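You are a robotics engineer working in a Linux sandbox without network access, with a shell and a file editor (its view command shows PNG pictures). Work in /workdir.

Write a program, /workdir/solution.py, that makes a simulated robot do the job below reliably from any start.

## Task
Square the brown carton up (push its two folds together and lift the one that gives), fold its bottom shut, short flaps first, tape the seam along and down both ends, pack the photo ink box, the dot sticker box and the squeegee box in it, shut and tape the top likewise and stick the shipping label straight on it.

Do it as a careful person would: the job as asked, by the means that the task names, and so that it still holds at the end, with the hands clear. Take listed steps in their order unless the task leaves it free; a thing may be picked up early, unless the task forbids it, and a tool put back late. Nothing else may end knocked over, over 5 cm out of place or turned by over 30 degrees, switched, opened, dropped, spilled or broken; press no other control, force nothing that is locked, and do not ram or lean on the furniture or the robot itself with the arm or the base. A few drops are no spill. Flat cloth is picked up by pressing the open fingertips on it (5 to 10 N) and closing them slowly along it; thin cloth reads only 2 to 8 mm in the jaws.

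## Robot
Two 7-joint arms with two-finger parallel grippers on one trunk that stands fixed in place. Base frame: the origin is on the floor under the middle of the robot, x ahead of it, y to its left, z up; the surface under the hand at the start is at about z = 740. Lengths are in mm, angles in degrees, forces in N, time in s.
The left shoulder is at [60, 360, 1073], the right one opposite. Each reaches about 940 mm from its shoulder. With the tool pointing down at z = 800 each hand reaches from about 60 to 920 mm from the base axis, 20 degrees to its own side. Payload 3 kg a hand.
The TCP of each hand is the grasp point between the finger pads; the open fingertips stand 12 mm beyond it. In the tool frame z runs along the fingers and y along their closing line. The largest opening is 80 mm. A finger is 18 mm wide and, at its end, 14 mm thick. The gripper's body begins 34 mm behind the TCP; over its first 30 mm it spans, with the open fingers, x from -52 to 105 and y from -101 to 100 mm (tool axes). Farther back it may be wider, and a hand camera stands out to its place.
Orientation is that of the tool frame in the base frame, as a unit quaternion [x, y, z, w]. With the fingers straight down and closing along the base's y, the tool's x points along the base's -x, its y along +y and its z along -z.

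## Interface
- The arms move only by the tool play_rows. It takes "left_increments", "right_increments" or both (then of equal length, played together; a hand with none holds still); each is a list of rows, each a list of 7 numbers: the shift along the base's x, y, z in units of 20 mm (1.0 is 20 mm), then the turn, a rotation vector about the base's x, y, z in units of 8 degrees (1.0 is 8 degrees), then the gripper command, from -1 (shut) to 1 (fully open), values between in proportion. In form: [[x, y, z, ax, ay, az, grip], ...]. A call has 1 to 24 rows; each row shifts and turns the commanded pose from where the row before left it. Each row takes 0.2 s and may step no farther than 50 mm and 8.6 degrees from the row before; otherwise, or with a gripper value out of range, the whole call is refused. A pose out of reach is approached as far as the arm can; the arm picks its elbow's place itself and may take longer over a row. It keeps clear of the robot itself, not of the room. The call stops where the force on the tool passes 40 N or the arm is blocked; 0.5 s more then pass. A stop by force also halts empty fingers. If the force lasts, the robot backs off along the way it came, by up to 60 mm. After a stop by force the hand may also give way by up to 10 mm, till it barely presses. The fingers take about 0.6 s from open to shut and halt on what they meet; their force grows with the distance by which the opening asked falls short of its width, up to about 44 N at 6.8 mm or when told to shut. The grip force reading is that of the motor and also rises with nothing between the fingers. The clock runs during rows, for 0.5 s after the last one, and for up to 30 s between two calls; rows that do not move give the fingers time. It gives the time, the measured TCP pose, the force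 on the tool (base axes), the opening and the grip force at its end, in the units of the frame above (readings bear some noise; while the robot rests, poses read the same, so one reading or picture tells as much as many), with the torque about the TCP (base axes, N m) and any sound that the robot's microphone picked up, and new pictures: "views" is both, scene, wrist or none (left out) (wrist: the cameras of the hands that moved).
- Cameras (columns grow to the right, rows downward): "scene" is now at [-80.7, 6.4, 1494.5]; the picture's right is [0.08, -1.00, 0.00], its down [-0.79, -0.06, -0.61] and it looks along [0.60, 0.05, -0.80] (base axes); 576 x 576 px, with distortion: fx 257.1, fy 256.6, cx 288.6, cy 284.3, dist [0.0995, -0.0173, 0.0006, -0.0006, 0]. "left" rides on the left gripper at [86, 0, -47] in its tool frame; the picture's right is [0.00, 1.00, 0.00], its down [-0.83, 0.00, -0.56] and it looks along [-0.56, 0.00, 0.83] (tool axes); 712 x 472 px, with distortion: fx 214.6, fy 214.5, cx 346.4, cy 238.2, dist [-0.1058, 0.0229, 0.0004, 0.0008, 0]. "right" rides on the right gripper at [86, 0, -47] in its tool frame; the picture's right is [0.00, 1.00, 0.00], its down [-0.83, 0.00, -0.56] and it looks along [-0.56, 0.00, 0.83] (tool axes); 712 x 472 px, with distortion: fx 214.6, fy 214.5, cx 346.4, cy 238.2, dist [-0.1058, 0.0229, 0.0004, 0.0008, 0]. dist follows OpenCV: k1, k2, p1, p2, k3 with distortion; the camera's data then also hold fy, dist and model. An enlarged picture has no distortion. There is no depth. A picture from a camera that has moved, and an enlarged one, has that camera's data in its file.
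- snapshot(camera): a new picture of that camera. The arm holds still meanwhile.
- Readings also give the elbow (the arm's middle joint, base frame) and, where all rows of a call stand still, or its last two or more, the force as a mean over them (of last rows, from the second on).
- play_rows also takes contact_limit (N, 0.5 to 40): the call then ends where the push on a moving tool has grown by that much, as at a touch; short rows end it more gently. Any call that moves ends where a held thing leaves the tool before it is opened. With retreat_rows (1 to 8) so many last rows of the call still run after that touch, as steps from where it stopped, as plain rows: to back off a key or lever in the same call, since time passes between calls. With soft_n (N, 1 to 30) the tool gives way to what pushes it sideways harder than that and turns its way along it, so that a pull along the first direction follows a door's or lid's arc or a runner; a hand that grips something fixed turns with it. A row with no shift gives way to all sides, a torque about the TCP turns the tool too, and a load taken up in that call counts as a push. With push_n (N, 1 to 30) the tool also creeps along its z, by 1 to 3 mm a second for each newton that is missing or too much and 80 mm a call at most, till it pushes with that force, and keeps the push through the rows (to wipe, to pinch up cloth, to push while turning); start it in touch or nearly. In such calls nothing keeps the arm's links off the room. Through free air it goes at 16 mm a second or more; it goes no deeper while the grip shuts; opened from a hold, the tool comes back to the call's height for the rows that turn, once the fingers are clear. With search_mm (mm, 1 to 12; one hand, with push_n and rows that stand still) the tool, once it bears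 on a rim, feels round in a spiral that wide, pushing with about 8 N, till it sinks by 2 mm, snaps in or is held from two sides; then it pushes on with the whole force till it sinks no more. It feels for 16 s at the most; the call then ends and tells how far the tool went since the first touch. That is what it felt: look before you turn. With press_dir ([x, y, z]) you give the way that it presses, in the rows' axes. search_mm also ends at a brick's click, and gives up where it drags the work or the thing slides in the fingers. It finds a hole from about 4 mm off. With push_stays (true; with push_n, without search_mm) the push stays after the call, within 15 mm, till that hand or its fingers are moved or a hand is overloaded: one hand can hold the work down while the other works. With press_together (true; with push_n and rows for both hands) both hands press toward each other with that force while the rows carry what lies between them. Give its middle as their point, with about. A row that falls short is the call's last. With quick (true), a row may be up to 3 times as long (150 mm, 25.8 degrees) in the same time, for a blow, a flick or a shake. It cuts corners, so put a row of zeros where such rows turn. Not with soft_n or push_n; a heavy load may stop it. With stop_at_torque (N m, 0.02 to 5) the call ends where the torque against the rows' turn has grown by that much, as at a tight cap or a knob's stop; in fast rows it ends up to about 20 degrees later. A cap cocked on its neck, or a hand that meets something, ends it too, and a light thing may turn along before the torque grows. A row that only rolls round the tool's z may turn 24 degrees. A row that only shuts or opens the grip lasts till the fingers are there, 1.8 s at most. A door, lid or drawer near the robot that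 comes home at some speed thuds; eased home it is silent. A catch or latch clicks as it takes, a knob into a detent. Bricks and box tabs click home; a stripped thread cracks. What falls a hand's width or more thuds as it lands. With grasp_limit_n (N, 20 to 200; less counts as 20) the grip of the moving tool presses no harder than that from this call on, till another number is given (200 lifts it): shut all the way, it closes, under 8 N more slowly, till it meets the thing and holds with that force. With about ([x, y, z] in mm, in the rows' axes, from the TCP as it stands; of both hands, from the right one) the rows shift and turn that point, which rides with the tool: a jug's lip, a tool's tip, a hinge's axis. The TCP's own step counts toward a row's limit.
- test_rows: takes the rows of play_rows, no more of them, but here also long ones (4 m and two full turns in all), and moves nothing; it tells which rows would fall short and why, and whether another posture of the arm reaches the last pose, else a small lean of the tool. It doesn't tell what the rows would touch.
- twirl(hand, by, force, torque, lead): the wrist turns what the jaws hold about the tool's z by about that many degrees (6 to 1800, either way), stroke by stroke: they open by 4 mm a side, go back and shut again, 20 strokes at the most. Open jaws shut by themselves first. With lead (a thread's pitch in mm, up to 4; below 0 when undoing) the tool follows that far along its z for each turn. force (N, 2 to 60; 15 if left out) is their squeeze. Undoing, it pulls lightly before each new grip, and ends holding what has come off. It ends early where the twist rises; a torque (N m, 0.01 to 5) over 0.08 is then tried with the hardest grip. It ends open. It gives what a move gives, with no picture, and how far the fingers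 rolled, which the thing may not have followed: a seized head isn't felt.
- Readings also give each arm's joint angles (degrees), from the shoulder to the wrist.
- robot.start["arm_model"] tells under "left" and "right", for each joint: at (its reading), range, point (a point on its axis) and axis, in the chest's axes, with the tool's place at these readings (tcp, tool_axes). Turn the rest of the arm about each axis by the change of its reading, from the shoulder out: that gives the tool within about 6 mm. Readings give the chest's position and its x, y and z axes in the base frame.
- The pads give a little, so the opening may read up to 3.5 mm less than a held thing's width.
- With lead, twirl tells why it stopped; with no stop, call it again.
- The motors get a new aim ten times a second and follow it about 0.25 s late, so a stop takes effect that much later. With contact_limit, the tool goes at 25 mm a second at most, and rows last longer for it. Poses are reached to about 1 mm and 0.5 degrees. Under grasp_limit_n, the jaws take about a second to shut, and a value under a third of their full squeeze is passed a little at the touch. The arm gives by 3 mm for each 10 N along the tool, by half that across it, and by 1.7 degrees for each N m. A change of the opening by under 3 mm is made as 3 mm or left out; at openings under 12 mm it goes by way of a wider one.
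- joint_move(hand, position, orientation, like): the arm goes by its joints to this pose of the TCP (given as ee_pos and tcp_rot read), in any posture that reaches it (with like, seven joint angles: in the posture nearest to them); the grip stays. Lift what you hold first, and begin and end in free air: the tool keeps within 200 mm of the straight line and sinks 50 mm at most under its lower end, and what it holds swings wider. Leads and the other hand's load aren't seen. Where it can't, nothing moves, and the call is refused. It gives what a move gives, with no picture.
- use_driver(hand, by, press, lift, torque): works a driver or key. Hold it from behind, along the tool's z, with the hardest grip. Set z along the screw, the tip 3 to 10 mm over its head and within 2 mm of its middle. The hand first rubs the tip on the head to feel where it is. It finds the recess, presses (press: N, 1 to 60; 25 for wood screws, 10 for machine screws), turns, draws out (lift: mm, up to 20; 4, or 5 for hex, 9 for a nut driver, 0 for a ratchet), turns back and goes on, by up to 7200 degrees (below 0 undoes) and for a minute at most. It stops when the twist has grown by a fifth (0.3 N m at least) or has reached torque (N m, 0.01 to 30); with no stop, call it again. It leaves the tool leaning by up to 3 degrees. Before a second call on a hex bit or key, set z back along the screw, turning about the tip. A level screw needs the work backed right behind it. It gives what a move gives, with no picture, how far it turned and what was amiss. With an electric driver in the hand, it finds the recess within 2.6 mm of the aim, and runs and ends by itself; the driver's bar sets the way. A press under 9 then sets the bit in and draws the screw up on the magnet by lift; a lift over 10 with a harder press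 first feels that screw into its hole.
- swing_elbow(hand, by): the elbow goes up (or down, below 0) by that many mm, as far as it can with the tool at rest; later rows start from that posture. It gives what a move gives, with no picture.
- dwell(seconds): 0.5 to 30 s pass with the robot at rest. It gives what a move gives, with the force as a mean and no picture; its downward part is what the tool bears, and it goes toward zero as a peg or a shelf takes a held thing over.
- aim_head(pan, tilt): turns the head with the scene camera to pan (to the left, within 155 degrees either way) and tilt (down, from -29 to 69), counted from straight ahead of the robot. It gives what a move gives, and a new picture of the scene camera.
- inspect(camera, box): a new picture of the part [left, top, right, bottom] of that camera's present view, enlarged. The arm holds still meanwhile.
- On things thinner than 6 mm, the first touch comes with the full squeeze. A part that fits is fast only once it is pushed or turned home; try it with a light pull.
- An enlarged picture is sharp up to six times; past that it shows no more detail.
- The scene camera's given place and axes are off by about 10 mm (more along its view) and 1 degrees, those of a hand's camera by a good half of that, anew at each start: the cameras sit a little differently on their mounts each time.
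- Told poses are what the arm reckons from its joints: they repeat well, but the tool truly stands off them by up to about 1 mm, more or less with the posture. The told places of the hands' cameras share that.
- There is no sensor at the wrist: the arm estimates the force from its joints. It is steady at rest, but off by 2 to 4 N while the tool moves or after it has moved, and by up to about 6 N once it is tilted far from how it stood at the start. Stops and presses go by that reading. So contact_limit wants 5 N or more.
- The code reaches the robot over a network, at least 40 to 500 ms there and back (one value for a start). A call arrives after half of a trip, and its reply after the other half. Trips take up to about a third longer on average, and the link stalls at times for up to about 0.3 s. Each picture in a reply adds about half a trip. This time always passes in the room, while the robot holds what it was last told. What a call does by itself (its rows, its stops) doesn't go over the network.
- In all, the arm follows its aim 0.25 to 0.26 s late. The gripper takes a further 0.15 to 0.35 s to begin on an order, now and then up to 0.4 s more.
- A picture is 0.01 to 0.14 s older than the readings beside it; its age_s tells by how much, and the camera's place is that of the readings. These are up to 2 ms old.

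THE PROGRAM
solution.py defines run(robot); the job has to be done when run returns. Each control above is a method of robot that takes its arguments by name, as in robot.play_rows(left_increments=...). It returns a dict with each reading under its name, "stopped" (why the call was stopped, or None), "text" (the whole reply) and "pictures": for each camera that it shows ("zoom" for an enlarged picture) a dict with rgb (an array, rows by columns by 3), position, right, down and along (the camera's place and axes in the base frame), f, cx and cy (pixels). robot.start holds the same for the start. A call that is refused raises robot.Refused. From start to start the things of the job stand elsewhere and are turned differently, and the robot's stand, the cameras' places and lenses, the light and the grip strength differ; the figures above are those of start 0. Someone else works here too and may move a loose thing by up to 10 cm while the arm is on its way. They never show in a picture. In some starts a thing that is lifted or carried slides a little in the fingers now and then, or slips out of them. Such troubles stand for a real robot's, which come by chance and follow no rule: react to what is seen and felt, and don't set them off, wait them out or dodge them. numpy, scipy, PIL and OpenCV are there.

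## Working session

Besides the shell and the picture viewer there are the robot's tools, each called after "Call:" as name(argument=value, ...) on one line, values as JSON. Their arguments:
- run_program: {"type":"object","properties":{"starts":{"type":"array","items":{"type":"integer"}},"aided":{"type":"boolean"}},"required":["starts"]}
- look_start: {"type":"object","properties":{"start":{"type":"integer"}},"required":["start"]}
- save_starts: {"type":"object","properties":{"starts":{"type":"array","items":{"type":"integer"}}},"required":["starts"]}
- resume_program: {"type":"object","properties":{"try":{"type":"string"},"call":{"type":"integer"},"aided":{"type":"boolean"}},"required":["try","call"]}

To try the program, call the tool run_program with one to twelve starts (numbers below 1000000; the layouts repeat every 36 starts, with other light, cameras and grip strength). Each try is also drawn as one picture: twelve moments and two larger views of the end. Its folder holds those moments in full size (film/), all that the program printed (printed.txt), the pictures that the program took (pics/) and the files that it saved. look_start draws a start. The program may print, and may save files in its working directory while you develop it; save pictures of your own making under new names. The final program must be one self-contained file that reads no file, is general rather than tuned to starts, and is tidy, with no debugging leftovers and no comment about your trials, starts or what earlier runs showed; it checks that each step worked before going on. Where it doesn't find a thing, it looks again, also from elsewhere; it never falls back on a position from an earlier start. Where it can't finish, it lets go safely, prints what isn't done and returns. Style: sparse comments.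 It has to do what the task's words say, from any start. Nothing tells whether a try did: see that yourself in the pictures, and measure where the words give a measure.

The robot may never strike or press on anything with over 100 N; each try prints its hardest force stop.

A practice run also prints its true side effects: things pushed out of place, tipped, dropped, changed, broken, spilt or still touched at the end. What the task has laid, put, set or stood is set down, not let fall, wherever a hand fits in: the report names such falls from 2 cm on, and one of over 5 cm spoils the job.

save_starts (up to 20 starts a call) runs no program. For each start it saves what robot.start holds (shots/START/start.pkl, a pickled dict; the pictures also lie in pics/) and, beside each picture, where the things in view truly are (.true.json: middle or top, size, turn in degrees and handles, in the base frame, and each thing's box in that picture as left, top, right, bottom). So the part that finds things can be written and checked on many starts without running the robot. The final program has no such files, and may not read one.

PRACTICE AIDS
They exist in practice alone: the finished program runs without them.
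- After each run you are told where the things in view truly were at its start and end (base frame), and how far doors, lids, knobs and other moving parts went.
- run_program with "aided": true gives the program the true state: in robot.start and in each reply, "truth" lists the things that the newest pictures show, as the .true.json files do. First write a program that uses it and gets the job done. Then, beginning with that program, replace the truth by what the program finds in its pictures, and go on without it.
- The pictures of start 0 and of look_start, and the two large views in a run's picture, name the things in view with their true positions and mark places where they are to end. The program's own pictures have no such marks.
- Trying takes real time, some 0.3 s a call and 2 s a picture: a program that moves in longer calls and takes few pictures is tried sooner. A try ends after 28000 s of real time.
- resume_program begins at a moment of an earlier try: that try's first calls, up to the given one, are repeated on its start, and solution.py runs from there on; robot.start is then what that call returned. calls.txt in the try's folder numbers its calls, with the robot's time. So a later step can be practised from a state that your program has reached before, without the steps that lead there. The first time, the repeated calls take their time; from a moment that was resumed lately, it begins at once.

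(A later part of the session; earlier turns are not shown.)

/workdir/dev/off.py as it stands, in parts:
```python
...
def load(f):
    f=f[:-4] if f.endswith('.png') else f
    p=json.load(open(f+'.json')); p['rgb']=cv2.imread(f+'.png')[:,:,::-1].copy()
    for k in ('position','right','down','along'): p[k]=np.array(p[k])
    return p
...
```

Call:
run_program(starts=[1,0,4,7,10,13], aided=true)

```text
start 1: the program ran to its end; ended at 665 s after 391 calls; force stops 0; side effects: none; picture: runs/060_start1/film.png
truly, at the start (base frame, mm): brown carton middle [562.0, -244.0, 742.0], turned -45.0 degrees; photo ink box middle [346.0, -192.0, 761.0], turned -134.0 degrees; brown carton inside top [531.0, -275.0, 818.0], turned -45.0 degrees; dot sticker box middle [436.0, -50.0, 759.0], turned -100.0 degrees; squeegee box middle [716.0, -85.0, 752.0], turned 94.0 degrees; shipping label middle [548.0, 11.0, 815.0], turned -45.0 degrees; label feeder middle [566.0, 29.0, 777.0], turned -45.0 degrees; brown carton back bottom flap middle [605.0, -413.0, 751.0], turned to 0.0 degrees (shut 90.0, open 0.0); brown carton front bottom flap middle [499.0, -307.0, 742.0], turned to 0.0 degrees (shut 90.0, open 0.0); brown carton left bottom flap middle [481.0, -283.0, 748.0], turned to 0.0 degrees (shut 90.0, open 0.0); brown carton left top flap middle [601.0, -163.0, 748.0], turned to 0.0 degrees (shut 90.0, open 0.0); brown carton back wall middle [668.0, -350.0, 751.0], turned to 178.0 degrees (shut 90.0, open 0.0); brown carton front top flap middle [625.0, -181.0, 742.0], turned to 0.0 degrees (shut 90.0, open 0.0); light switch rocker middle [872.0, 165.0, 1193.0], turned to 7.0 degrees (shut -7.0, open 7.0); brown carton left wall middle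 [541.0, -223.0, 748.0], turned to 2.0 degrees (shut 90.0, open 0.0); carton leaflet middle [915.0, -40.0, 873.0], turned -45.0 degrees
truly, at the end (base frame, mm): brown carton middle [583.0, -187.0, 792.0], turned -65.0 degrees; shipping label middle [488.0, -241.0, 845.0], turned -155.0 degrees; brown carton back top flap middle [481.0, -241.0, 843.0], turned to 90.2 degrees (shut 90.0, open 0.0); brown carton right top flap middle [542.0, -285.0, 839.0], turned to 89.9 degrees (shut 90.0, open 0.0); brown carton front top flap middle [548.0, -203.0, 843.0], turned to 90.2 degrees (shut 90.0, open 0.0); brown carton left top flap middle [487.0, -159.0, 839.0], turned to 89.9 degrees (shut 90.0, open 0.0); brown carton back wall middle [446.0, -257.0, 792.0], turned to 92.6 degrees (shut 90.0, open 0.0); brown carton right wall middle [559.0, -319.0, 792.0], turned to 87.4 degrees (shut 90.0, open 0.0); brown carton left wall middle [470.0, -125.0, 792.0], turned to 87.4 degrees (shut 90.0, open 0.0); label feeder middle [566.0, 29.0, 777.0], turned -45.0 degrees
truly, parts that move: brown carton back bottom flap turns from 90 (shut) to 0 (open) degrees: 0 at the start, -2 to 90.3 on the way, 90 at the end; brown carton front bottom flap turns from 90 (shut) to 0 (open) degrees: 0 at the start, -4.2 to 90.3 on the way, 90 at the end; brown carton left bottom flap turns from 90 (shut) to 0 (open) degrees: 0 at the start, -3 to 128.4 on the way, 89.7 at the end; brown carton left top flap turns from 90 (shut) to 0 (open) degrees: 0 at the start, -122.1 to 129.9 on the way, 89.9 at the end; brown carton back wall turns from 90 (shut) to 0 (open) degrees: 178 at the start, 48.1 to 178 on the way, 92.6 at the end; brown carton front top flap turns from 90 (shut) to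 0 (open) degrees: 0 at the start, -120.4 to 90.3 on the way, 90.2 at the end; light switch rocker turns from -7 (shut) to 7 (open) degrees: 7 at the start, 7 to 7 on the way, 7 at the end; brown carton left wall turns from 90 (shut) to 0 (open) degrees: 2 at the start, 2 to 131.9 on the way, 87.4 at the end
last step 19 t 664.2 real 907

start 0: the program ran to its end; ended at 27 s after 21 calls; force stops 1, the hardest at 62 N; side effects: none; picture: runs/060_start0/film.png
truly, at the start (base frame, mm): brown carton middle [562.0, -103.0, 742.0], turned -45.0 degrees; photo ink box middle [336.0, -36.0, 761.0], turned -60.0 degrees; brown carton inside top [531.0, -134.0, 818.0], turned -45.0 degrees; dot sticker box middle [486.0, 30.0, 759.0], turned 152.0 degrees; squeegee box middle [645.0, 74.0, 752.0], turned -53.0 degrees; shipping label middle [548.0, 152.0, 815.0], turned -45.0 degrees; brown carton back bottom flap middle [605.0, -271.0, 751.0], turned to 0.0 degrees (shut 90.0, open 0.0); brown carton back wall middle [668.0, -209.0, 751.0], turned to 178.0 degrees (shut 90.0, open 0.0); brown carton front bottom flap middle [499.0, -165.0, 742.0], turned to 0.0 degrees (shut 90.0, open 0.0); label feeder middle [566.0, 170.0, 777.0], turned -45.0 degrees; brown carton left bottom flap middle [481.0, -141.0, 748.0], turned to 0.0 degrees (shut 90.0, open 0.0); brown carton left wall middle [541.0, -81.0, 748.0], turned to 2.0 degrees (shut 90.0, open 0.0); brown carton back top flap middle [731.0, -146.0, 751.0], turned to 0.0 degrees (shut 90.0, open 0.0); brown carton front top flap middle [625.0, -40.0, 742.0], turned to 0.0 degrees (shut 90.0, open 0.0); brown carton left top flap middle [601.0, -21.0, 748.0], turned to 0.0 degrees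 (shut 90.0, open 0.0); carton leaflet middle [915.0, 102.0, 873.0], turned -45.0 degrees
truly, at the end (base frame, mm): brown carton middle [550.0, -182.0, 742.0], turned -51.0 degrees; photo ink box middle [336.0, -36.0, 761.0], turned -60.0 degrees; brown carton inside top [515.0, -210.0, 818.0], turned -51.0 degrees; dot sticker box middle [486.0, 30.0, 759.0], turned 152.0 degrees; squeegee box middle [645.0, 74.0, 752.0], turned -53.0 degrees; shipping label middle [548.0, 152.0, 815.0], turned -45.0 degrees; brown carton left wall middle [531.0, -159.0, 748.0], turned to 2.0 degrees (shut 90.0, open 0.0); brown carton left top flap middle [597.0, -105.0, 748.0], turned to 0.1 degrees (shut 90.0, open 0.0); brown carton left bottom flap middle [465.0, -212.0, 748.0], turned to 0.2 degrees (shut 90.0, open 0.0); brown carton front top flap middle [619.0, -126.0, 742.0], turned to 0.0 degrees (shut 90.0, open 0.0); brown carton front bottom flap middle [480.0, -238.0, 742.0], turned to 0.0 degrees (shut 90.0, open 0.0); brown carton back wall middle [644.0, -299.0, 751.0], turned to 178.0 degrees (shut 90.0, open 0.0); brown carton back bottom flap middle [575.0, -354.0, 751.0], turned to 0.4 degrees (shut 90.0, open 0.0); brown carton back top flap middle [713.0, -243.0, 751.0], turned to 0.3 degrees (shut 90.0, open 0.0); red tape gun middle [874.0, -339.0, 769.0], turned 50.0 degrees; label feeder middle [566.0, 170.0, 777.0], turned -45.0 degrees
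truly, parts that move: brown carton back bottom flap turns from 90 (shut) to 0 (open) degrees: 0 at the start, 0 to 0.4 on the way, 0.4 at the end; brown carton back wall turns from 90 (shut) to 0 (open) degrees: 178 at the start, 177.9 to 178 on the way, 178 at the end; brown carton front bottom flap turns from 90 (shut) to 0 (open) degrees: 0 at the start, 0 to 0.1 on the way, 0 at the end; brown carton left bottom flap turns from 90 (shut) to 0 (open) degrees: 0 at the start, 0 to 0.2 on the way, 0.2 at the end; brown carton left wall turns from 90 (shut) to 0 (open) degrees: 2 at the start, 2 to 2.1 on the way, 2 at the end; brown carton back top flap turns from 90 (shut) to 0 (open) degrees: 0 at the start, 0 to 0.3 on the way, 0.3 at the end; brown carton front top flap turns from 90 (shut) to 0 (open) degrees: 0 at the start, 0 to 0 on the way, 0 at the end; brown carton left top flap turns from 90 (shut) to 0 (open) degrees: 0 at the start, 0 to 0.1 on the way, 0.1 at the end
ABORT 1 open_up Trouble('stopped in row 7 (left hand): the force on the tool passed its limit at 62 N (the readings are from after the stop); the commanded pose is now the measured one') [('open_up', 477), ('play', 190)]
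last step 1 t 26.1 real 46

start 4: the program ran to its end; ended at 101 s after 69 calls; force stops 1, the hardest at 54 N; side effects: order front bottom is still touched; picture: runs/060_start4/film.png
truly, at the start (base frame, mm): brown carton middle [587.0, -132.0, 742.0], turned -54.0 degrees; photo ink box middle [363.0, -42.0, 761.0], turned -38.0 degrees; brown carton inside top [551.0, -158.0, 819.0], turned -54.0 degrees; dot sticker box middle [506.0, 60.0, 759.0], turned 25.0 degrees; squeegee box middle [764.0, 16.0, 752.0], turned 126.0 degrees; shipping label middle [583.0, 117.0, 815.0], turned -45.0 degrees; label feeder middle [602.0, 135.0, 777.0], turned -45.0 degrees; brown carton front bottom flap middle [515.0, -184.0, 742.0], turned to -0.0 degrees (shut 90.0, open 0.0); brown carton left bottom flap middle [501.0, -158.0, 748.0], turned to 0.0 degrees (shut 90.0, open 0.0); brown carton back bottom flap middle [603.0, -306.0, 751.0], turned to 0.0 degrees (shut 90.0, open 0.0); brown carton left top flap middle [639.0, -58.0, 748.0], turned to 0.0 degrees (shut 90.0, open 0.0); brown carton left wall middle [570.0, -108.0, 748.0], turned to 2.0 degrees (shut 90.0, open 0.0); brown carton back wall middle [675.0, -254.0, 751.0], turned to 178.0 degrees (shut 90.0, open 0.0); brown carton front top flap middle [659.0, -80.0, 742.0], turned to -0.0 degrees (shut 90.0, open 0.0); light switch rocker middle [908.0, 271.0, 1193.0], turned to 7.0 degrees (shut -7.0, open 7.0); carton leaflet middle [950.0, 66.0, 873.0], turned -45.0 degrees
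truly, at the end (base frame, mm): brown carton middle [549.0, -226.0, 866.0], turned -67.0 degrees; photo ink box middle [363.0, -42.0, 761.0], turned -38.0 degrees; dot sticker box middle [506.0, 60.0, 759.0], turned 25.0 degrees; squeegee box middle [764.0, 16.0, 752.0], turned 126.0 degrees; shipping label middle [583.0, 117.0, 815.0], turned -45.0 degrees; brown carton front bottom flap middle [548.0, -226.0, 955.0], turned to -0.9 degrees (shut 90.0, open 0.0); brown carton left bottom flap middle [592.0, -134.0, 930.0], turned to 64.9 degrees (shut 90.0, open 0.0); brown carton right bottom flap middle [651.0, -265.0, 928.0], turned to 68.2 degrees (shut 90.0, open 0.0); brown carton back bottom flap middle [694.0, -174.0, 956.0], turned to -0.8 degrees (shut 90.0, open 0.0); brown carton left wall middle [580.0, -101.0, 867.0], turned to 87.0 degrees (shut 90.0, open 0.0); brown carton back wall middle [694.0, -174.0, 867.0], turned to 93.0 degrees (shut 90.0, open 0.0); brown carton right wall middle [663.0, -298.0, 867.0], turned to 87.0 degrees (shut 90.0, open 0.0); brown carton front top flap middle [550.0, -226.0, 778.0], turned to 0.7 degrees (shut 90.0, open 0.0); brown carton left top flap middle [580.0, -101.0, 782.0], turned to 0.0 degrees (shut 90.0, open 0.0); brown carton back top flap middle [694.0, -174.0, 778.0], turned to 0.0 degrees (shut 90.0, open 0.0); label feeder middle [602.0, 135.0, 777.0], turned -45.0 degrees
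truly, parts that move: brown carton front bottom flap turns from 90 (shut) to 0 (open) degrees: -0 at the start, -1 to 0.2 on the way, -0.9 at the end; brown carton left bottom flap turns from 90 (shut) to 0 (open) degrees: 0 at the start, -3.8 to 127.6 on the way, 64.9 at the end; brown carton back bottom flap turns from 90 (shut) to 0 (open) degrees: 0 at the start, -2 to 1.2 on the way, -0.8 at the end; brown carton left top flap turns from 90 (shut) to 0 (open) degrees: 0 at the start, 0 to 0 on the way, 0 at the end; brown carton left wall turns from 90 (shut) to 0 (open) degrees: 2 at the start, 2 to 131.4 on the way, 87 at the end; brown carton back wall turns from 90 (shut) to 0 (open) degrees: 178 at the start, 48.6 to 178 on the way, 93 at the end; brown carton front top flap turns from 90 (shut) to 0 (open) degrees: -0 at the start, -0 to 1.4 on the way, 0.7 at the end; light switch rocker turns from -7 (shut) to 7 (open) degrees: 7 at the start, 7 to 7 on the way, 7 at the end
ABORT 5 fold_long Trouble('stopped in row 6 (right hand): the force on the tool passed its limit at 54 N (the readings are from after the stop); the commanded pose is now the measured one') [('fold_long', 523), ('go', 196), ('sweep', 195), ('play', 190)]
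last step 5 t 100.8 real 170

start 7: the program ran to its end; ended at 522 s after 369 calls; force stops 0; side effects: none; picture: runs/060_start7/film.png
truly, at the start (base frame, mm): brown carton middle [483.0, -106.0, 742.0], turned -40.0 degrees; photo ink box middle [365.0, -7.0, 761.0], turned -144.0 degrees; brown carton inside top [454.0, -140.0, 818.0], turned -40.0 degrees; dot sticker box middle [433.0, 83.0, 759.0], turned -111.0 degrees; squeegee box middle [760.0, 4.0, 752.0], turned -94.0 degrees; shipping label middle [543.0, 139.0, 815.0], turned -43.0 degrees; label feeder middle [561.0, 158.0, 777.0], turned -43.0 degrees; brown carton left top flap middle [514.0, -21.0, 748.0], turned to 0.0 degrees (shut 90.0, open 0.0); brown carton back bottom flap middle [541.0, -270.0, 751.0], turned to 0.0 degrees (shut 90.0, open 0.0); brown carton back wall middle [598.0, -202.0, 751.0], turned to 178.0 degrees (shut 90.0, open 0.0); brown carton front top flap middle [540.0, -37.0, 742.0], turned to 0.0 degrees (shut 90.0, open 0.0); brown carton back top flap middle [655.0, -134.0, 751.0], turned to 0.0 degrees (shut 90.0, open 0.0); carton leaflet middle [878.0, 145.0, 873.0], turned -46.0 degrees; brown carton left wall middle [460.0, -86.0, 748.0], turned to 2.0 degrees (shut 90.0, open 0.0); red tape gun middle [874.0, -339.0, 769.0], turned 50.0 degrees; brown carton front bottom flap middle [426.0, -174.0, 742.0], turned to 0.0 degrees (shut 90.0, open 0.0)
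truly, at the end (base frame, mm): brown carton middle [591.0, -44.0, 792.0], turned -60.0 degrees; shipping label middle [500.0, -108.0, 845.0], turned -149.0 degrees; brown carton back top flap middle [495.0, -108.0, 843.0], turned to 90.2 degrees (shut 90.0, open 0.0); brown carton right top flap middle [560.0, -146.0, 839.0], turned to 89.9 degrees (shut 90.0, open 0.0); brown carton left top flap middle [493.0, -26.0, 839.0], turned to 89.9 degrees (shut 90.0, open 0.0); brown carton front top flap middle [558.0, -64.0, 843.0], turned to 90.2 degrees (shut 90.0, open 0.0); brown carton back wall middle [462.0, -127.0, 792.0], turned to 92.5 degrees (shut 90.0, open 0.0); brown carton right wall middle [580.0, -178.0, 792.0], turned to 87.5 degrees (shut 90.0, open 0.0); brown carton left wall middle [472.0, 6.0, 792.0], turned to 87.5 degrees (shut 90.0, open 0.0); label feeder middle [561.0, 158.0, 777.0], turned -43.0 degrees
truly, parts that move: brown carton left top flap turns from 90 (shut) to 0 (open) degrees: 0 at the start, -120 to 127.2 on the way, 89.9 at the end; brown carton back bottom flap turns from 90 (shut) to 0 (open) degrees: 0 at the start, -2 to 90.3 on the way, 90 at the end; brown carton back wall turns from 90 (shut) to 0 (open) degrees: 178 at the start, 48.4 to 178 on the way, 92.5 at the end; brown carton front top flap turns from 90 (shut) to 0 (open) degrees: 0 at the start, -122.3 to 90.3 on the way, 90.2 at the end; brown carton back top flap turns from 90 (shut) to 0 (open) degrees: 0 at the start, -115.1 to 90.3 on the way, 90.2 at the end; brown carton left wall turns from 90 (shut) to 0 (open) degrees: 2 at the start, 2 to 131.6 on the way, 87.5 at the end; brown carton front bottom flap turns from 90 (shut) to 0 (open) degrees: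 0 at the start, -2.6 to 90.3 on the way, 90 at the end; brown carton left bottom flap turns from 90 (shut) to 0 (open) degrees: 0 at the start, -2.9 to 127.4 on the way, 89.7 at the end
last step 19 t 521.6 real 795

start 10: the program ran to its end; ended at 34 s after 21 calls; force stops 1, the hardest at 51 N; side effects: order right is still touched; order left is still touched; picture: runs/060_start10/film.png
truly, at the start (base frame, mm): brown carton middle [589.0, -86.0, 742.0], turned -34.0 degrees; photo ink box middle [396.0, 7.0, 761.0], turned -3.0 degrees; brown carton inside top [564.0, -123.0, 818.0], turned -34.0 degrees; dot sticker box middle [491.0, 92.0, 759.0], turned -148.0 degrees; squeegee box middle [697.0, 97.0, 752.0], turned -144.0 degrees; shipping label middle [625.0, 223.0, 815.0], turned -39.0 degrees; label feeder middle [642.0, 243.0, 777.0], turned -39.0 degrees; brown carton left top flap middle [611.0, 1.0, 748.0], turned to 0.0 degrees (shut 90.0, open 0.0); brown carton front top flap middle [638.0, -12.0, 742.0], turned to 0.0 degrees (shut 90.0, open 0.0); brown carton left bottom flap middle [517.0, -140.0, 748.0], turned to 0.0 degrees (shut 90.0, open 0.0); brown carton front bottom flap middle [540.0, -160.0, 742.0], turned to 0.0 degrees (shut 90.0, open 0.0); brown carton left wall middle [564.0, -69.0, 748.0], turned to 2.0 degrees (shut 90.0, open 0.0); brown carton back bottom flap middle [665.0, -243.0, 751.0], turned to 0.0 degrees (shut 90.0, open 0.0); carton leaflet middle [950.0, 137.0, 873.0], turned -45.0 degrees; brown carton back wall middle [714.0, -169.0, 751.0], turned to 178.0 degrees (shut 90.0, open 0.0); light switch rocker middle [908.0, 342.0, 1193.0], turned to 7.0 degrees (shut -7.0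, open 7.0)
truly, at the end (base frame, mm): brown carton middle [590.0, -152.0, 775.0], turned -56.0 degrees; photo ink box middle [396.0, 7.0, 761.0], turned -3.0 degrees; brown carton inside top [539.0, -157.0, 847.0], turned -56.0 degrees; dot sticker box middle [491.0, 92.0, 759.0], turned -148.0 degrees; squeegee box middle [697.0, 97.0, 752.0], turned -144.0 degrees; shipping label middle [625.0, 223.0, 815.0], turned -39.0 degrees; brown carton left wall middle [573.0, -127.0, 771.0], turned to 2.1 degrees (shut 90.0, open 0.0); brown carton back wall middle [667.0, -268.0, 830.0], turned to 177.9 degrees (shut 90.0, open 0.0); brown carton left bottom flap middle [502.0, -174.0, 771.0], turned to 0.0 degrees (shut 90.0, open 0.0); brown carton left top flap middle [644.0, -80.0, 771.0], turned to 0.0 degrees (shut 90.0, open 0.0); brown carton front bottom flap middle [516.0, -202.0, 775.0], turned to 0.1 degrees (shut 90.0, open 0.0); brown carton front top flap middle [664.0, -103.0, 775.0], turned to 0.1 degrees (shut 90.0, open 0.0); brown carton back bottom flap middle [593.0, -318.0, 830.0], turned to 0.0 degrees (shut 90.0, open 0.0); brown carton back top flap middle [741.0, -219.0, 830.0], turned to 0.0 degrees (shut 90.0, open 0.0); red tape gun middle [910.0, -304.0, 769.0], turned 50.0 degrees; grey pressure roller middle [1019.0, -461.0, 765.0], turned 45.0 degrees
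truly, parts that move: brown carton left top flap turns from 90 (shut) to 0 (open) degrees: 0 at the start, 0 to 0 on the way, 0 at the end; brown carton front top flap turns from 90 (shut) to 0 (open) degrees: 0 at the start, 0 to 0.1 on the way, 0.1 at the end; brown carton left bottom flap turns from 90 (shut) to 0 (open) degrees: 0 at the start, 0 to 0 on the way, 0 at the end; brown carton front bottom flap turns from 90 (shut) to 0 (open) degrees: 0 at the start, 0 to 0.1 on the way, 0.1 at the end; brown carton left wall turns from 90 (shut) to 0 (open) degrees: 2 at the start, 2 to 2.1 on the way, 2.1 at the end; brown carton back bottom flap turns from 90 (shut) to 0 (open) degrees: 0 at the start, 0 to 0 on the way, 0 at the end; brown carton back wall turns from 90 (shut) to 0 (open) degrees: 178 at the start, 177.9 to 178 on the way, 177.9 at the end; light switch rocker turns from -7 (shut) to 7 (open) degrees: 7 at the start, 7 to 7 on the way, 7 at the end
ABORT 1 open_up Trouble('stopped in row 7 (left hand): the force on the tool passed its limit at 51 N (the readings are from after the stop); the commanded pose is now the measured one') [('open_up', 477), ('play', 190)]
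last step 1 t 32.0 real 56

start 13: the program ran to its end; ended at 253 s after 153 calls; force stops 1, the hardest at 42 N; side effects: order front top is still touched; picture: runs/060_start13/film.png
truly, at the start (base frame, mm): brown carton middle [574.0, -197.0, 742.0], turned -32.0 degrees; photo ink box middle [353.0, -72.0, 761.0], turned -25.0 degrees; brown carton inside top [550.0, -235.0, 818.0], turned -32.0 degrees; dot sticker box middle [478.0, 19.0, 759.0], turned 85.0 degrees; squeegee box middle [673.0, -3.0, 752.0], turned -132.0 degrees; shipping label middle [556.0, 93.0, 815.0], turned -32.0 degrees; label feeder middle [570.0, 115.0, 777.0], turned -32.0 degrees; brown carton front bottom flap middle [527.0, -272.0, 742.0], turned to 0.0 degrees (shut 90.0, open 0.0); brown carton left bottom flap middle [503.0, -253.0, 748.0], turned to 0.0 degrees (shut 90.0, open 0.0); brown carton back bottom flap middle [654.0, -351.0, 751.0], turned to 0.0 degrees (shut 90.0, open 0.0); brown carton left wall middle [548.0, -181.0, 748.0], turned to 2.0 degrees (shut 90.0, open 0.0); brown carton back wall middle [701.0, -276.0, 751.0], turned to 178.0 degrees (shut 90.0, open 0.0); light switch rocker middle [872.0, 236.0, 1193.0], turned to 7.0 degrees (shut -7.0, open 7.0); brown carton left top flap middle [593.0, -109.0, 748.0], turned to 0.0 degrees (shut 90.0, open 0.0); brown carton front top flap middle [621.0, -121.0, 742.0], turned to 0.0 degrees (shut 90.0, open 0.0); brown carton back top flap middle [748.0, -200.0, 751.0], turned to 0.0 degrees (shut 90.0, open 0.0)
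truly, at the end (base frame, mm): brown carton middle [617.0, -298.0, 853.0], turned -74.0 degrees; photo ink box middle [353.0, -72.0, 761.0], turned -25.0 degrees; brown carton inside top [567.0, -310.0, 780.0], turned -74.0 degrees; dot sticker box middle [478.0, 19.0, 759.0], turned 85.0 degrees; squeegee box middle [673.0, -3.0, 752.0], turned -132.0 degrees; shipping label middle [556.0, 93.0, 815.0], turned -32.0 degrees; brown carton left top flap middle [488.0, -229.0, 901.0], turned to 0.9 degrees (shut 90.0, open 0.0); brown carton right top flap middle [546.0, -433.0, 896.0], turned to 1.2 degrees (shut 90.0, open 0.0); brown carton left wall middle [521.0, -217.0, 824.0], turned to 87.4 degrees (shut 90.0, open 0.0); brown carton right wall middle [579.0, -422.0, 818.0], turned to 87.4 degrees (shut 90.0, open 0.0); brown carton front top flap middle [563.0, -315.0, 913.0], turned to 44.5 degrees (shut 90.0, open 0.0); brown carton back top flap middle [449.0, -353.0, 870.0], turned to 0.5 degrees (shut 90.0, open 0.0); brown carton left bottom flap middle [551.0, -247.0, 780.0], turned to 88.9 degrees (shut 90.0, open 0.0); brown carton right bottom flap middle [586.0, -380.0, 775.0], turned to 89.1 degrees (shut 90.0, open 0.0); brown carton back wall middle [484.0, -341.0, 789.0], turned to 92.6 degrees (shut 90.0, open 0.0); brown carton front bottom flap middle [616.0, -296.0, 775.0], turned to 58.2 degrees (shut 90.0, open 0.0)
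truly, parts that move: brown carton front bottom flap turns from 90 (shut) to 0 (open) degrees: 0 at the start, -2.6 to 90.3 on the way, 58.2 at the end; brown carton left bottom flap turns from 90 (shut) to 0 (open) degrees: 0 at the start, -4.1 to 125.5 on the way, 88.9 at the end; brown carton back bottom flap turns from 90 (shut) to 0 (open) degrees: 0 at the start, -2.1 to 90.3 on the way, 68.3 at the end; brown carton left wall turns from 90 (shut) to 0 (open) degrees: 2 at the start, 2 to 131.7 on the way, 87.4 at the end; brown carton back wall turns from 90 (shut) to 0 (open) degrees: 178 at the start, 48.3 to 178 on the way, 92.6 at the end; light switch rocker turns from -7 (shut) to 7 (open) degrees: 7 at the start, 7 to 7 on the way, 7 at the end; brown carton left top flap turns from 90 (shut) to 0 (open) degrees: 0 at the start, 0 to 0.9 on the way, 0.9 at the end; brown carton front top flap turns from 90 (shut) to 0 (open) degrees: 0 at the start, 0 to 44.5 on the way, 44.5 at the end
ABORT 10 flare Trouble('stopped in row 3 (right hand): the force on the tool passed its limit at 42 N (the readings are from after the stop); the commanded pose is now the measured one') [('flare', 619), ('go', 196), ('sweep', 195), ('play', 190)]
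last step 10 t 252.6 real 447
```

```bash
cd /workdir; cat > dev/looks.py <<'E'
import sys,glob,pickle
from PIL import Image,ImageDraw
# looks.py run cols width spec...   spec = 123:zoom | 123:left
run=sys.argv[1]; cols=int(sys.argv[2]); w=int(sys.argv[3]); ims=[]
for s in sys.argv[4:]:
    n,c=s.split(':'); r=run
    if '/' in n: r,n=n.split('/')
    d=pickle.load(open(glob.glob('/workdir/runs/%s/look%03d.pkl'%(r,int(n)))[0],'rb'))
    for cam in c.split(','):
        im=Image.fromarray(d['pics'][cam]['rgb']); im=im.resize((w,int(im.height*w/im.width)),Image.LANCZOS); ImageDraw.Draw(im).text((3,3),s+' '+d['tag'],fill=(255,255,0)); ims.append(im)
rows=[ims[i:i+cols] for i in range(0,len(ims),cols)]; H=[max(i.height for i in r) for r in rows]; W=Image.new('RGB',(cols*w,sum(H))); y=0
for r,h in zip(rows,H):
    for j,i in enumerate(r): W.paste(i,(j*w,y))
    y+=h
W.save('/workdir/pics/m.png'); print(W.size)
E
grep -E 'label|rip|snap' runs/060_start7/dev.txt | sed 's/ q\[[^]]*\]//g' | cut -c1-150; ls runs/060_start7 | grep look | tr '\n' ' '
```

```text
105 play t145 roll:562 r[668, -287, 1117] F[4, -3, -4] M[-0.25, -0.13, 0.26] w21.8 rip, rip 
108 play t150 roll:562 r[584, -171, 1134] F[4, -2, 7] M[0.0, 0.17, 0.41] w21.8 rip 
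112 play t158 roll:562 r[522, -86, 1134] F[1, -2, 7] M[0.01, -0.08, 0.2] w21.8 rip, rip 
113 play t159 roll:562 r[495, -48, 1133] F[1, -2, 7] M[-0.09, -0.02, 0.3] w21.8 rip 
115 play t163 tape:580 r[410, 69, 1055] F[-2, 7, -3] M[0.46, 0.84, -0.2] w22.2 rip 
116 play t165 roll:562 r[411, 69, 1007] F[-1, 3, -4] M[0.64, 0.91, 0.17] w22.2 rip 
119 play t169 tape:582 r[452, 11, 1190] F[1, 0, -6] M[0.09, 0.06, -0.03] w21.8 snap 
288 play t424 roll:562 r[658, -304, 987] F[5, -3, -5] M[-0.41, -0.38, 0.38] w21.8 rip 
289 play t426 roll:562 r[656, -301, 1043] F[4, 0, -4] M[-0.25, -0.06, 0.13] w21.8 rip, rip 
293 play t433 roll:562 r[582, -178, 1059] F[4, -2, 9] M[-0.2, 0.03, 0.33] w21.8 rip 
297 play t440 roll:562 r[528, -90, 1059] F[2, -3, 9] M[-0.04, 0.04, 0.18] w21.8 rip, rip 
298 play t442 roll:562 r[503, -48, 1058] F[0, -1, 8] M[-0.08, 0.16, 0.16] w21.8 rip 
300 play t446 tape:580 r[428, 75, 980] F[-2, 6, -3] M[0.71, 0.78, -0.1] w22.2 rip 
301 play t448 roll:562 r[430, 74, 933] F[-2, 4, -2] M[0.63, 0.75, 0.2] w22.6 rip, snap, rip 
304 play t452 tape:582 r[467, 13, 1114] F[0, 1, -5] M[0.12, 0.15, -0.11] w21.8 snap 
320 play t471 label:713 l[532, 37, 960] F[0, -1, -2] M[0.25, 0.07, 0.11] w0.0 r[831, -419, 890] F[0, -2, -1] M[0.11, -0.01, 0.06] w59.9  
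321 join t475 label:713 l[485, 76, 929] F[0, 2, 0] M[-0.13, 0.1, -0.18] w0.0  
322 play t478 label:713 r[602, -266, 979] F[2, -1, 1] M[0.16, 0.18, 0.29] w30.0  
323 play t480 label:713 l[486, 77, 824] F[1, 3, 1] M[-0.18, 0.1, -0.04] w40.0 r[602, -266, 979] F[1, 0, 0] M[0.06, 0.14, 0.23] w30.0  
324 play t482 label:714 l[510, 103, 823] F[-1, 2, 0] M[-0.18, -0.29, -0.16] w40.0  
325 play t483 label:714 l[507, 100, 835] F[-7, 0, 16] M[0.17, -0.21, 0.04] w1.9  
326 play t484 label:715 l[509, 102, 839] F[0, 7, 9] M[0.0, -0.43, -0.12] w0.4  
327 play t485 label:715 l[501, 95, 847] F[1, 1, 0] M[-0.02, 0.0, 0.02] w0.4  
328 play t487 label:715 l[495, 87, 865] F[1, 2, 2] M[-0.19, 0.15, 0.05] w0.4  
329 play t489 label:715 l[482, 73, 896] F[1, 0, 1] M[-0.1, 0.03, 0.04] w0.4  
330 play t491 label:716 l[472, 63, 994] F[0, 2, 0] M[-0.11, -0.04, -0.23] w0.4  
331 play t495 label:716 l[497, -104, 985] F[3, 2, -2] M[-0.1, -0.04, -0.08] w0.4  
   label held ([32, -34, 93], 'yaw', -147.0, -57, 'tilt', 55, [48, 138])
334 play t498 label:719 l[519, -137, 953] F[5, 3, -1] M[-0.19, 0.14, -0.48] w0.4  
   label (20, 100) ([-11, -34, 64], 'yaw', -147.0, -57, 'tilt', 51, [22, 107])
337 play t499 label:719 l[526, -147, 932] F[4, 2, -1] M[-0.19, 0.02, -0.36] w0.4  
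   label (8, 78) ([-23, -33, 43], 'yaw', -147.0, -57, 'tilt', 51, [0, 86])
340 play t501 label:719 l[522, -142, 920] F[3, 2, 0] M[-0.05, -0.12, -0.29] w0.4  
   label (14, 66) ([-22, -34, 36], 'yaw', -147.0, -57, 'tilt', 41, [0, 73])
343 play t502 label:719 l[516, -131, 898] F[5, 1, 0] M[0.0, 0.05, -0.35] w0.4  
   label (26, 45) ([-17, -34, 26], 'yaw', -147.0, -57, 'tilt', 27, [-1, 52])
346 play t504 label:719 l[511, -123, 879] F[2, 2, 0] M[-0.1, -0.19, -0.13] w0.4  
   label (36, 25) ([-9, -34, 16], 'yaw', -147.0, -57, 'tilt', 10, [0, 32])
349 play t506 label:719 l[510, -122, 872] F[5, 3, 9] M[-0.43, 0.11, -0.19] w0.4  
   label (39, 14) ([-8, -34, 13], 'yaw', -147.0, -57, 'tilt', 0, [-1, 26])
352 play t507 label:720 r[558, -198, 884] F[1, -1, 1] M[0.12, -0.01, 0.3] w30.0  
353 play t509 label:720 r[559, -198, 860] F[-1, -3, 10] M[0.21, 0.03, 0.36] w30.0  
   label pressed ([-8, -34, 13], 'yaw', -147.0, -57, 'tilt', 0, [-1, 26])
356 play t511 label:721 r[544, -176, 860] F[5, -6, 9] M[0.04, 0.28, 0.42] w30.0  
   label pressed ([-6, -34, 13], 'yaw', -147.0, -57, 'tilt', 0, [-1, 26])
359 play t513 label:722 l[509, -121, 876] F[4, 1, 0] M[0.05, 0.13, -0.13] w16.3  
   label open ([-3, -35, 11], 'yaw', -147.0, -57, 'tilt', 0, [-1, 23])
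362 play t516 label:723 l[487, -88, 879] F[5, 2, 1] M[0.16, 0.11, -0.2] w16.3  
   label out ([1, -35, 0], 'yaw', -147.0, -57, 'tilt', 0, [-1, 0])
365 play t518 label:724 l[442, -20, 974] F[4, 3, -2] M[-0.09, -0.04, -0.41] w16.3  
366 play t520 label:725 r[509, -121, 860] F[4, -7, 9] M[0.3, 0.21, 0.28] w30.0  
367 play t522 label:725 r[520, -140, 959] F[0, -1, -1] M[0.22, 0.19, -0.02] w30.0  
   label done ([63, -34, 0], 'yaw', -149.0, -57, 'tilt', 0, [0, 0])
== 19 label call 369 real 795 upr [562.5, -142.6] yaw-57.0 sk93 [90, 90, 90, 90]
look010.pkl look023.pkl look037.pkl look043.pkl look056.pkl look063.pkl look074.pkl look079.pkl look086.pkl look088.pkl look092.pkl look102.pkl look130.pkl look145.pkl look164.pkl look167.pkl look171.pkl look180.pkl look187.pkl look189.pkl look193.pkl look202.pkl look209.pkl look211.pkl look215.pkl look223.pkl look230.pkl look238.pkl look248.pkl look258.pkl look263.pkl look270.pkl look272.pkl look276.pkl look286.pkl look315.pkl look317.pkl look319.pkl look333.pkl look336.pkl look339.pkl look342.pkl look345.pkl look348.pkl look351.pkl look355.pkl look358.pkl look361.pkl look364.pkl look369.pkl 
```

```bash
cd /workdir; python3 dev/looks.py 060_start7 4 400 130:zoom 333:zoom 345:zoom 351:zoom 358:zoom 364:zoom 369:zoom 315:zoom
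```

```text
(1600, 800)
```

View /workdir/pics/m.png

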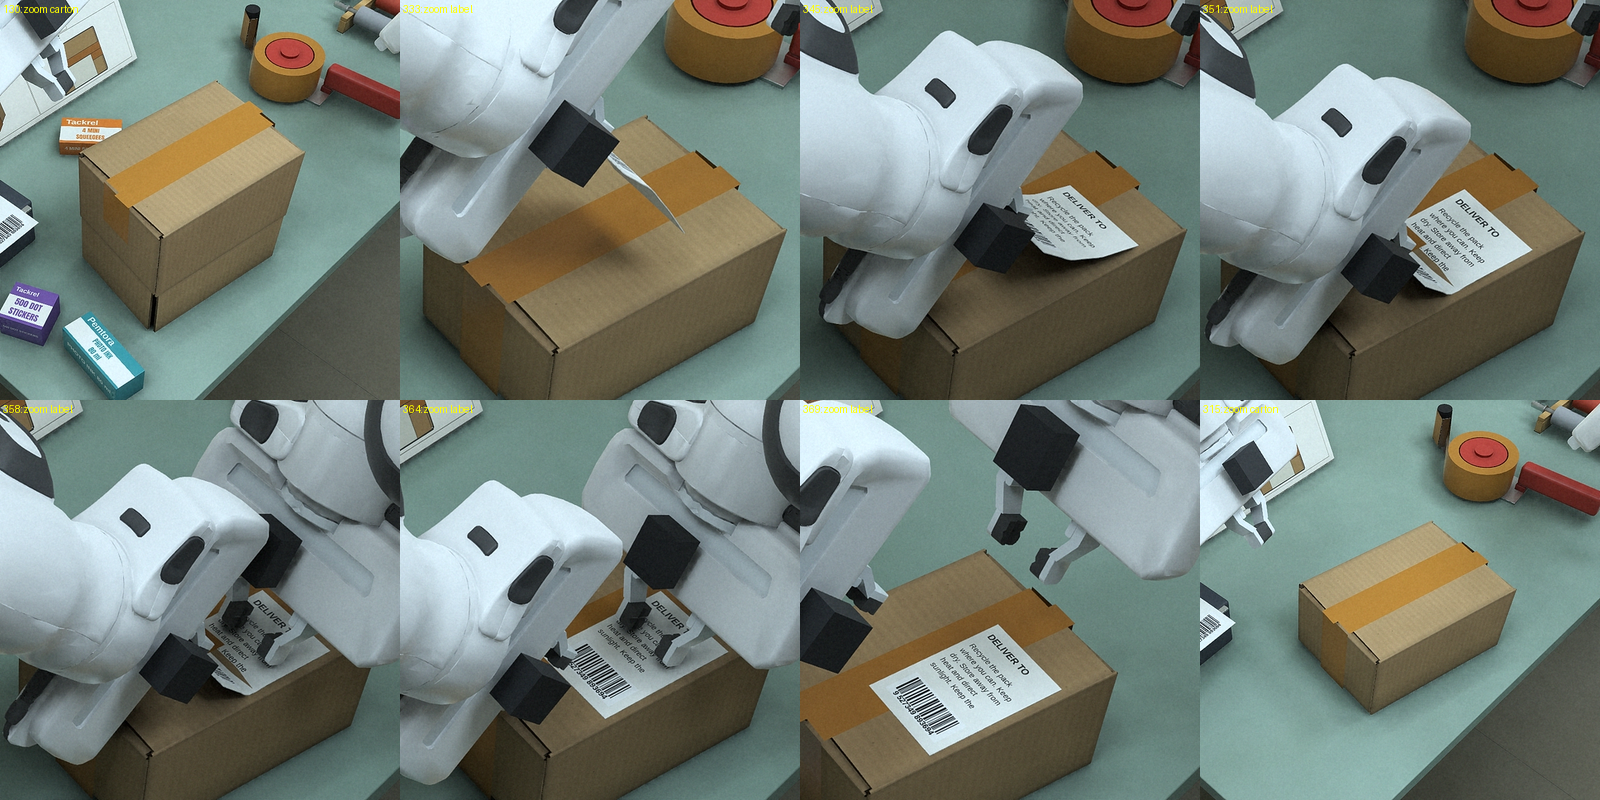

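```bash
cd /workdir; f(){ sed 's/ q\[[^]]*\]//g; s/ M\[[^]]*\]//g' | cut -c1-170; }; for s in 0 10 7; do echo == $s; grep -A14 '^== 0' runs/060_start$s/dev.txt | f; done; echo; tail -6 runs/060_start4/dev.txt | f;  grep -A42 '^== 5' runs/060_start13/dev.txt | f
```

```text
== 0
== 0 drag call 10 real 21 lyi [543.0, -173.0] yaw-51.0 sk2 [0, 0, 0, 0]
   plan 20 ('left', 'right') l:j30 r:g30
11 join t14 open_up:474 l[464, -76, 858] F[2, 1, 0] w0.0  
12 play t15 open_up:474 r[718, -390, 857] F[0, 1, 0] w50.0  
13 play t16 open_up:474 l[465, -76, 780] F[2, -2, 2] w49.6 r[718, -390, 778] F[1, 1, 0] w50.0  
14 play t18 open_up:475 l[465, -77, 756] F[1, 0, 1] w49.6 r[718, -390, 755] F[0, 0, 1] w50.0  
15 play t20 open_up:475 l[470, -84, 755] F[1, 0, 0] w49.6 r[709, -378, 754] F[1, -1, 0] w50.0  
16 play t22 open_up:475 l[472, -85, 755] F[-13, 18, 6] w49.6 r[708, -379, 757] F[14, -16, -1] w50.0  
17 play t24 open_up:476 l[469, -82, 755] F[-9, 12, 1] w49.6 r[702, -372, 815] F[11, -14, 2] w50.0  
18 play t26 open_up:477 l[477, -91, 754] F[1, 1, 1] w49.6 r[698, -370, 874] F[0, 0, 0] w50.0  stopped in row 7 (left hand): the force on the tool passed its limit at 62 N
   carton lyi [550.0, -182.0] yaw-51.0 sk2 [0, 0, 0, 0] | moved [7, -9] 0 tilt 0
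== 10
== 0 drag call 10 real 26 lyi [588.0, -149.0] yaw-56.0 sk2 [0, 0, 0, 0]
   plan 20 ('left', 'right') l:j30 r:g30
11 join t18 open_up:474 l[518, -45, 858] F[-2, 1, 0] w0.0  
12 play t19 open_up:474 r[744, -381, 857] F[0, 2, 0] w49.9  
13 play t21 open_up:474 l[518, -46, 780] F[-2, 0, 0] w49.9 r[744, -380, 779] F[1, 2, 1] w49.9  
14 play t23 open_up:475 l[518, -46, 756] F[0, 0, 1] w49.9 r[744, -381, 755] F[1, 1, 0] w49.9  
15 play t25 open_up:475 l[523, -54, 755] F[-1, 1, 1] w49.9 r[736, -369, 754] F[1, 1, 0] w49.9  
16 play t27 open_up:475 l[524, -55, 755] F[-12, 16, 6] w50.0 r[734, -368, 756] F[11, -14, 0] w49.9  
17 play t30 open_up:476 l[522, -53, 756] F[-7, 10, 1] w50.0 r[729, -360, 815] F[8, -10, 1] w49.9  
18 play t32 open_up:477 l[528, -60, 754] F[-3, 5, 2] w50.0 r[728, -359, 869] F[1, -2, 0] w49.9  stopped in row 7 (left hand): the force on the tool passed its limit at 51
   carton lyi [590.0, -152.0] yaw-56.0 sk2 [0, 0, 0, 0] | moved [2, -3] 0 tilt 18
== 7
== 0 drag call 10 real 20 lyi [541.0, -173.0] yaw-51.0 sk2 [0, 0, 0, 0]
   plan 20 ('left', 'right') l:j30 r:g30
11 join t13 open_up:474 l[463, -76, 858] F[2, -2, 1] w0.0  
12 play t14 open_up:474 r[716, -389, 857] F[0, -2, 0] w49.6  
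13 play t15 open_up:474 l[462, -76, 780] F[0, 1, 0] w50.3 r[716, -389, 779] F[0, -1, 2] w49.6  
14 play t17 open_up:475 l[462, -76, 755] F[4, 1, 0] w50.3 r[716, -389, 755] F[0, -1, 1] w49.6  
15 play t18 open_up:475 l[468, -83, 754] F[2, 2, 1] w50.3 r[708, -378, 754] F[2, -2, 1] w49.6  
16 play t20 open_up:475 l[469, -85, 755] F[-11, 18, 7] w50.0 r[705, -379, 757] F[15, -18, 1] w49.6  
17 play t23 open_up:476 l[468, -84, 755] F[-3, 8, 1] w50.0 r[698, -367, 814] F[8, -8, 2] w49.6  
18 play t26 open_up:477 l[515, -142, 760] F[0, 6, 2] w50.3 r[660, -321, 891] F[5, -4, 1] w49.6  
19 play t29 open_up:478 r[745, -424, 815] F[1, 1, 2] w49.6  
20 play t30 open_up:479 l[491, -111, 878] F[2, 1, -2] w50.3 r[758, -440, 915] F[0, -2, 1] w49.6  
   carton lyi [590.0, -234.0] yaw-51.0 sk40 [0, 0, 0, 0] | moved [-1, 1] 0 tilt 0
== 1 open_up call 23 real 52 lyi [590.0, -234.0] yaw-51.0 sk40 [0, 0, 0, 0]
   plan 13 ('left', 'right') l:j14 r:j13

62 play t92 fold_long:522 l[520, -68, 1043] F[1, -1, 0] w80.1 r[681, -311, 1043] F[1, -1, 0] w80.1  
63 join t96 fold_long:522 l[664, -58, 1059] F[2, -1, 0] w80.1  
64 play t98 fold_long:522 r[564, -210, 1035] F[2, 0, -2] w80.1  
65 play t99 fold_long:522 l[665, -58, 990] F[3, 1, 0] w0.0 r[565, -210, 1031] F[2, 0, -1] w80.1  
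66 play t101 fold_long:523 r[570, -209, 959] F[3, -3, 4] w80.1  stopped in row 6 (right hand): the force on the tool passed its limit at 54 N (the readings are from after
   carton inv [621.5, -200.0] yaw-67.0 sk87 [65, 68, -1, -1] | moved [20, -12] -9 tilt 90
== 5 fold_long call 85 real 216 inv [563.0, -217.5] yaw-58.0 sk87 [90, 90, 90, 90]
   gun None [827, -493, 740]
   plan 10 ('left', 'right') l:-30 r:j10
88 join t134 take_gun:553 r[824, -496, 964] F[2, -1, -2] w0.0  
89 play t135 take_gun:553 r[824, -497, 879] F[2, -1, -1] w59.8  
   gun {'name': 'red tape gun', 'centre': [874.0, -410.0, 769.0], 'size': [307.0, 125.0, 58.0], 'yaw': 50.0, 'tilt': 0, 'foot_top_z': [740.0, 798.0], 'handles': [[827.0, 
92 play t137 take_gun:555 r[850, -466, 808] F[1, -2, -1] w59.8  
93 play t139 take_gun:555 r[849, -466, 769] F[1, -2, -1] w59.8  
94 play t141 take_gun:555 r[850, -465, 769] F[1, -2, -1] w22.1  
95 play t143 take_gun:555 r[849, -466, 799] F[2, -2, -5] w22.1  
96 play t146 take_gun:555 r[772, -557, 1049] F[2, -1, -5] w22.1  
== 6 take_gun call 96 real 251 inv [563.0, -217.5] yaw-58.0 sk87 [90, 90, 90, 90]
   plan 10 ('left', 'right') l:-30 r:g10
97 play t152 tape:567 r[675, -397, 1166] F[1, -4, -7] w22.1  
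98 play t153 tape:567 r[675, -397, 1133] F[2, -4, -6] w22.1  
   held gun {'name': 'red tape gun', 'centre': [687.0, -400.0, 1075.0], 'size': [307.0, 125.0, 58.0], 'yaw': 74.0, 'tilt': 99, 'foot_top_z': [911.0, 1238.0], 'handles': [
102 play t156 tape:568 r[670, -390, 1056] F[2, -5, -7] w22.1  
103 play t157 roll:562 r[658, -372, 1060] F[4, -9, -8] w22.1  
104 play t159 roll:562 r[657, -369, 1116] F[2, -7, -6] w22.1  
105 play t161 roll:562 r[610, -294, 1132] F[1, -4, -6] w22.1  
106 play t163 tape:575 r[610, -294, 1132] F[2, -5, -1] w22.1  
107 play t164 tape:575 r[610, -294, 1132] F[1, -5, 4] w21.8  
108 play t166 roll:562 r[581, -249, 1132] F[2, -6, 7] w22.1  
109 play t167 tape:577 l[537, -166, 958] F[-3, -1, 2] w70.4  
110 play t169 tape:577 l[597, -146, 954] F[-2, -1, 2] w0.0  
111 play t171 tape:577 l[597, -146, 934] F[-4, 2, 18] w0.0  
112 play t174 roll:562 r[527, -162, 1131] F[0, -8, 5] w22.7  
113 play t176 roll:562 r[501, -120, 1130] F[2, -5, 1] w23.4  
114 play t177 roll:562 r[495, -110, 1130] F[1, -4, 1] w23.4  
115 play t180 tape:580 r[426, 1, 1054] F[0, -1, -8] w22.1  
116 play t182 roll:562 r[427, -1, 1006] F[-1, -2, -6] w22.1  
117 play t183 tape:582 r[421, 9, 1026] F[0, -4, -7] w22.1  
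118 play t185 tape:582 r[415, 19, 1089] F[1, -4, -7] w22.1  
119 play t187 tape:582 r[462, -59, 1187] F[1, -4, -7] w22.1  
120 play t189 tape:582 r[612, -297, 1206] F[1, -4, -7] w22.1  
121 play t191 tape:583 l[528, -35, 1034] F[-1, 0, 0] w0.0  
== 7 tape call 121 real 344 inv [563.0, -217.5] yaw-58.0 sk87 [90, 90, 90, 90]
   plan 19 ('left', 'right') l:-30 r:j19
122 join t195 park_gun:587 r[776, -554, 1021] F[1, -2, -5] w22.1  
123 play t197 park_gun:588 r[827, -492, 880] F[1, -1, -5] w22.1  
124 play t199 park_gun:588 r[853, -462, 801] F[2, -2, -3] w22.1  
125 play t200 park_gun:588 r[852, -462, 771] F[1, -3, -2] w22.1  
126 play t202 park_gun:589 r[853, -461, 770] F[1, -2, -2] w60.2  
```

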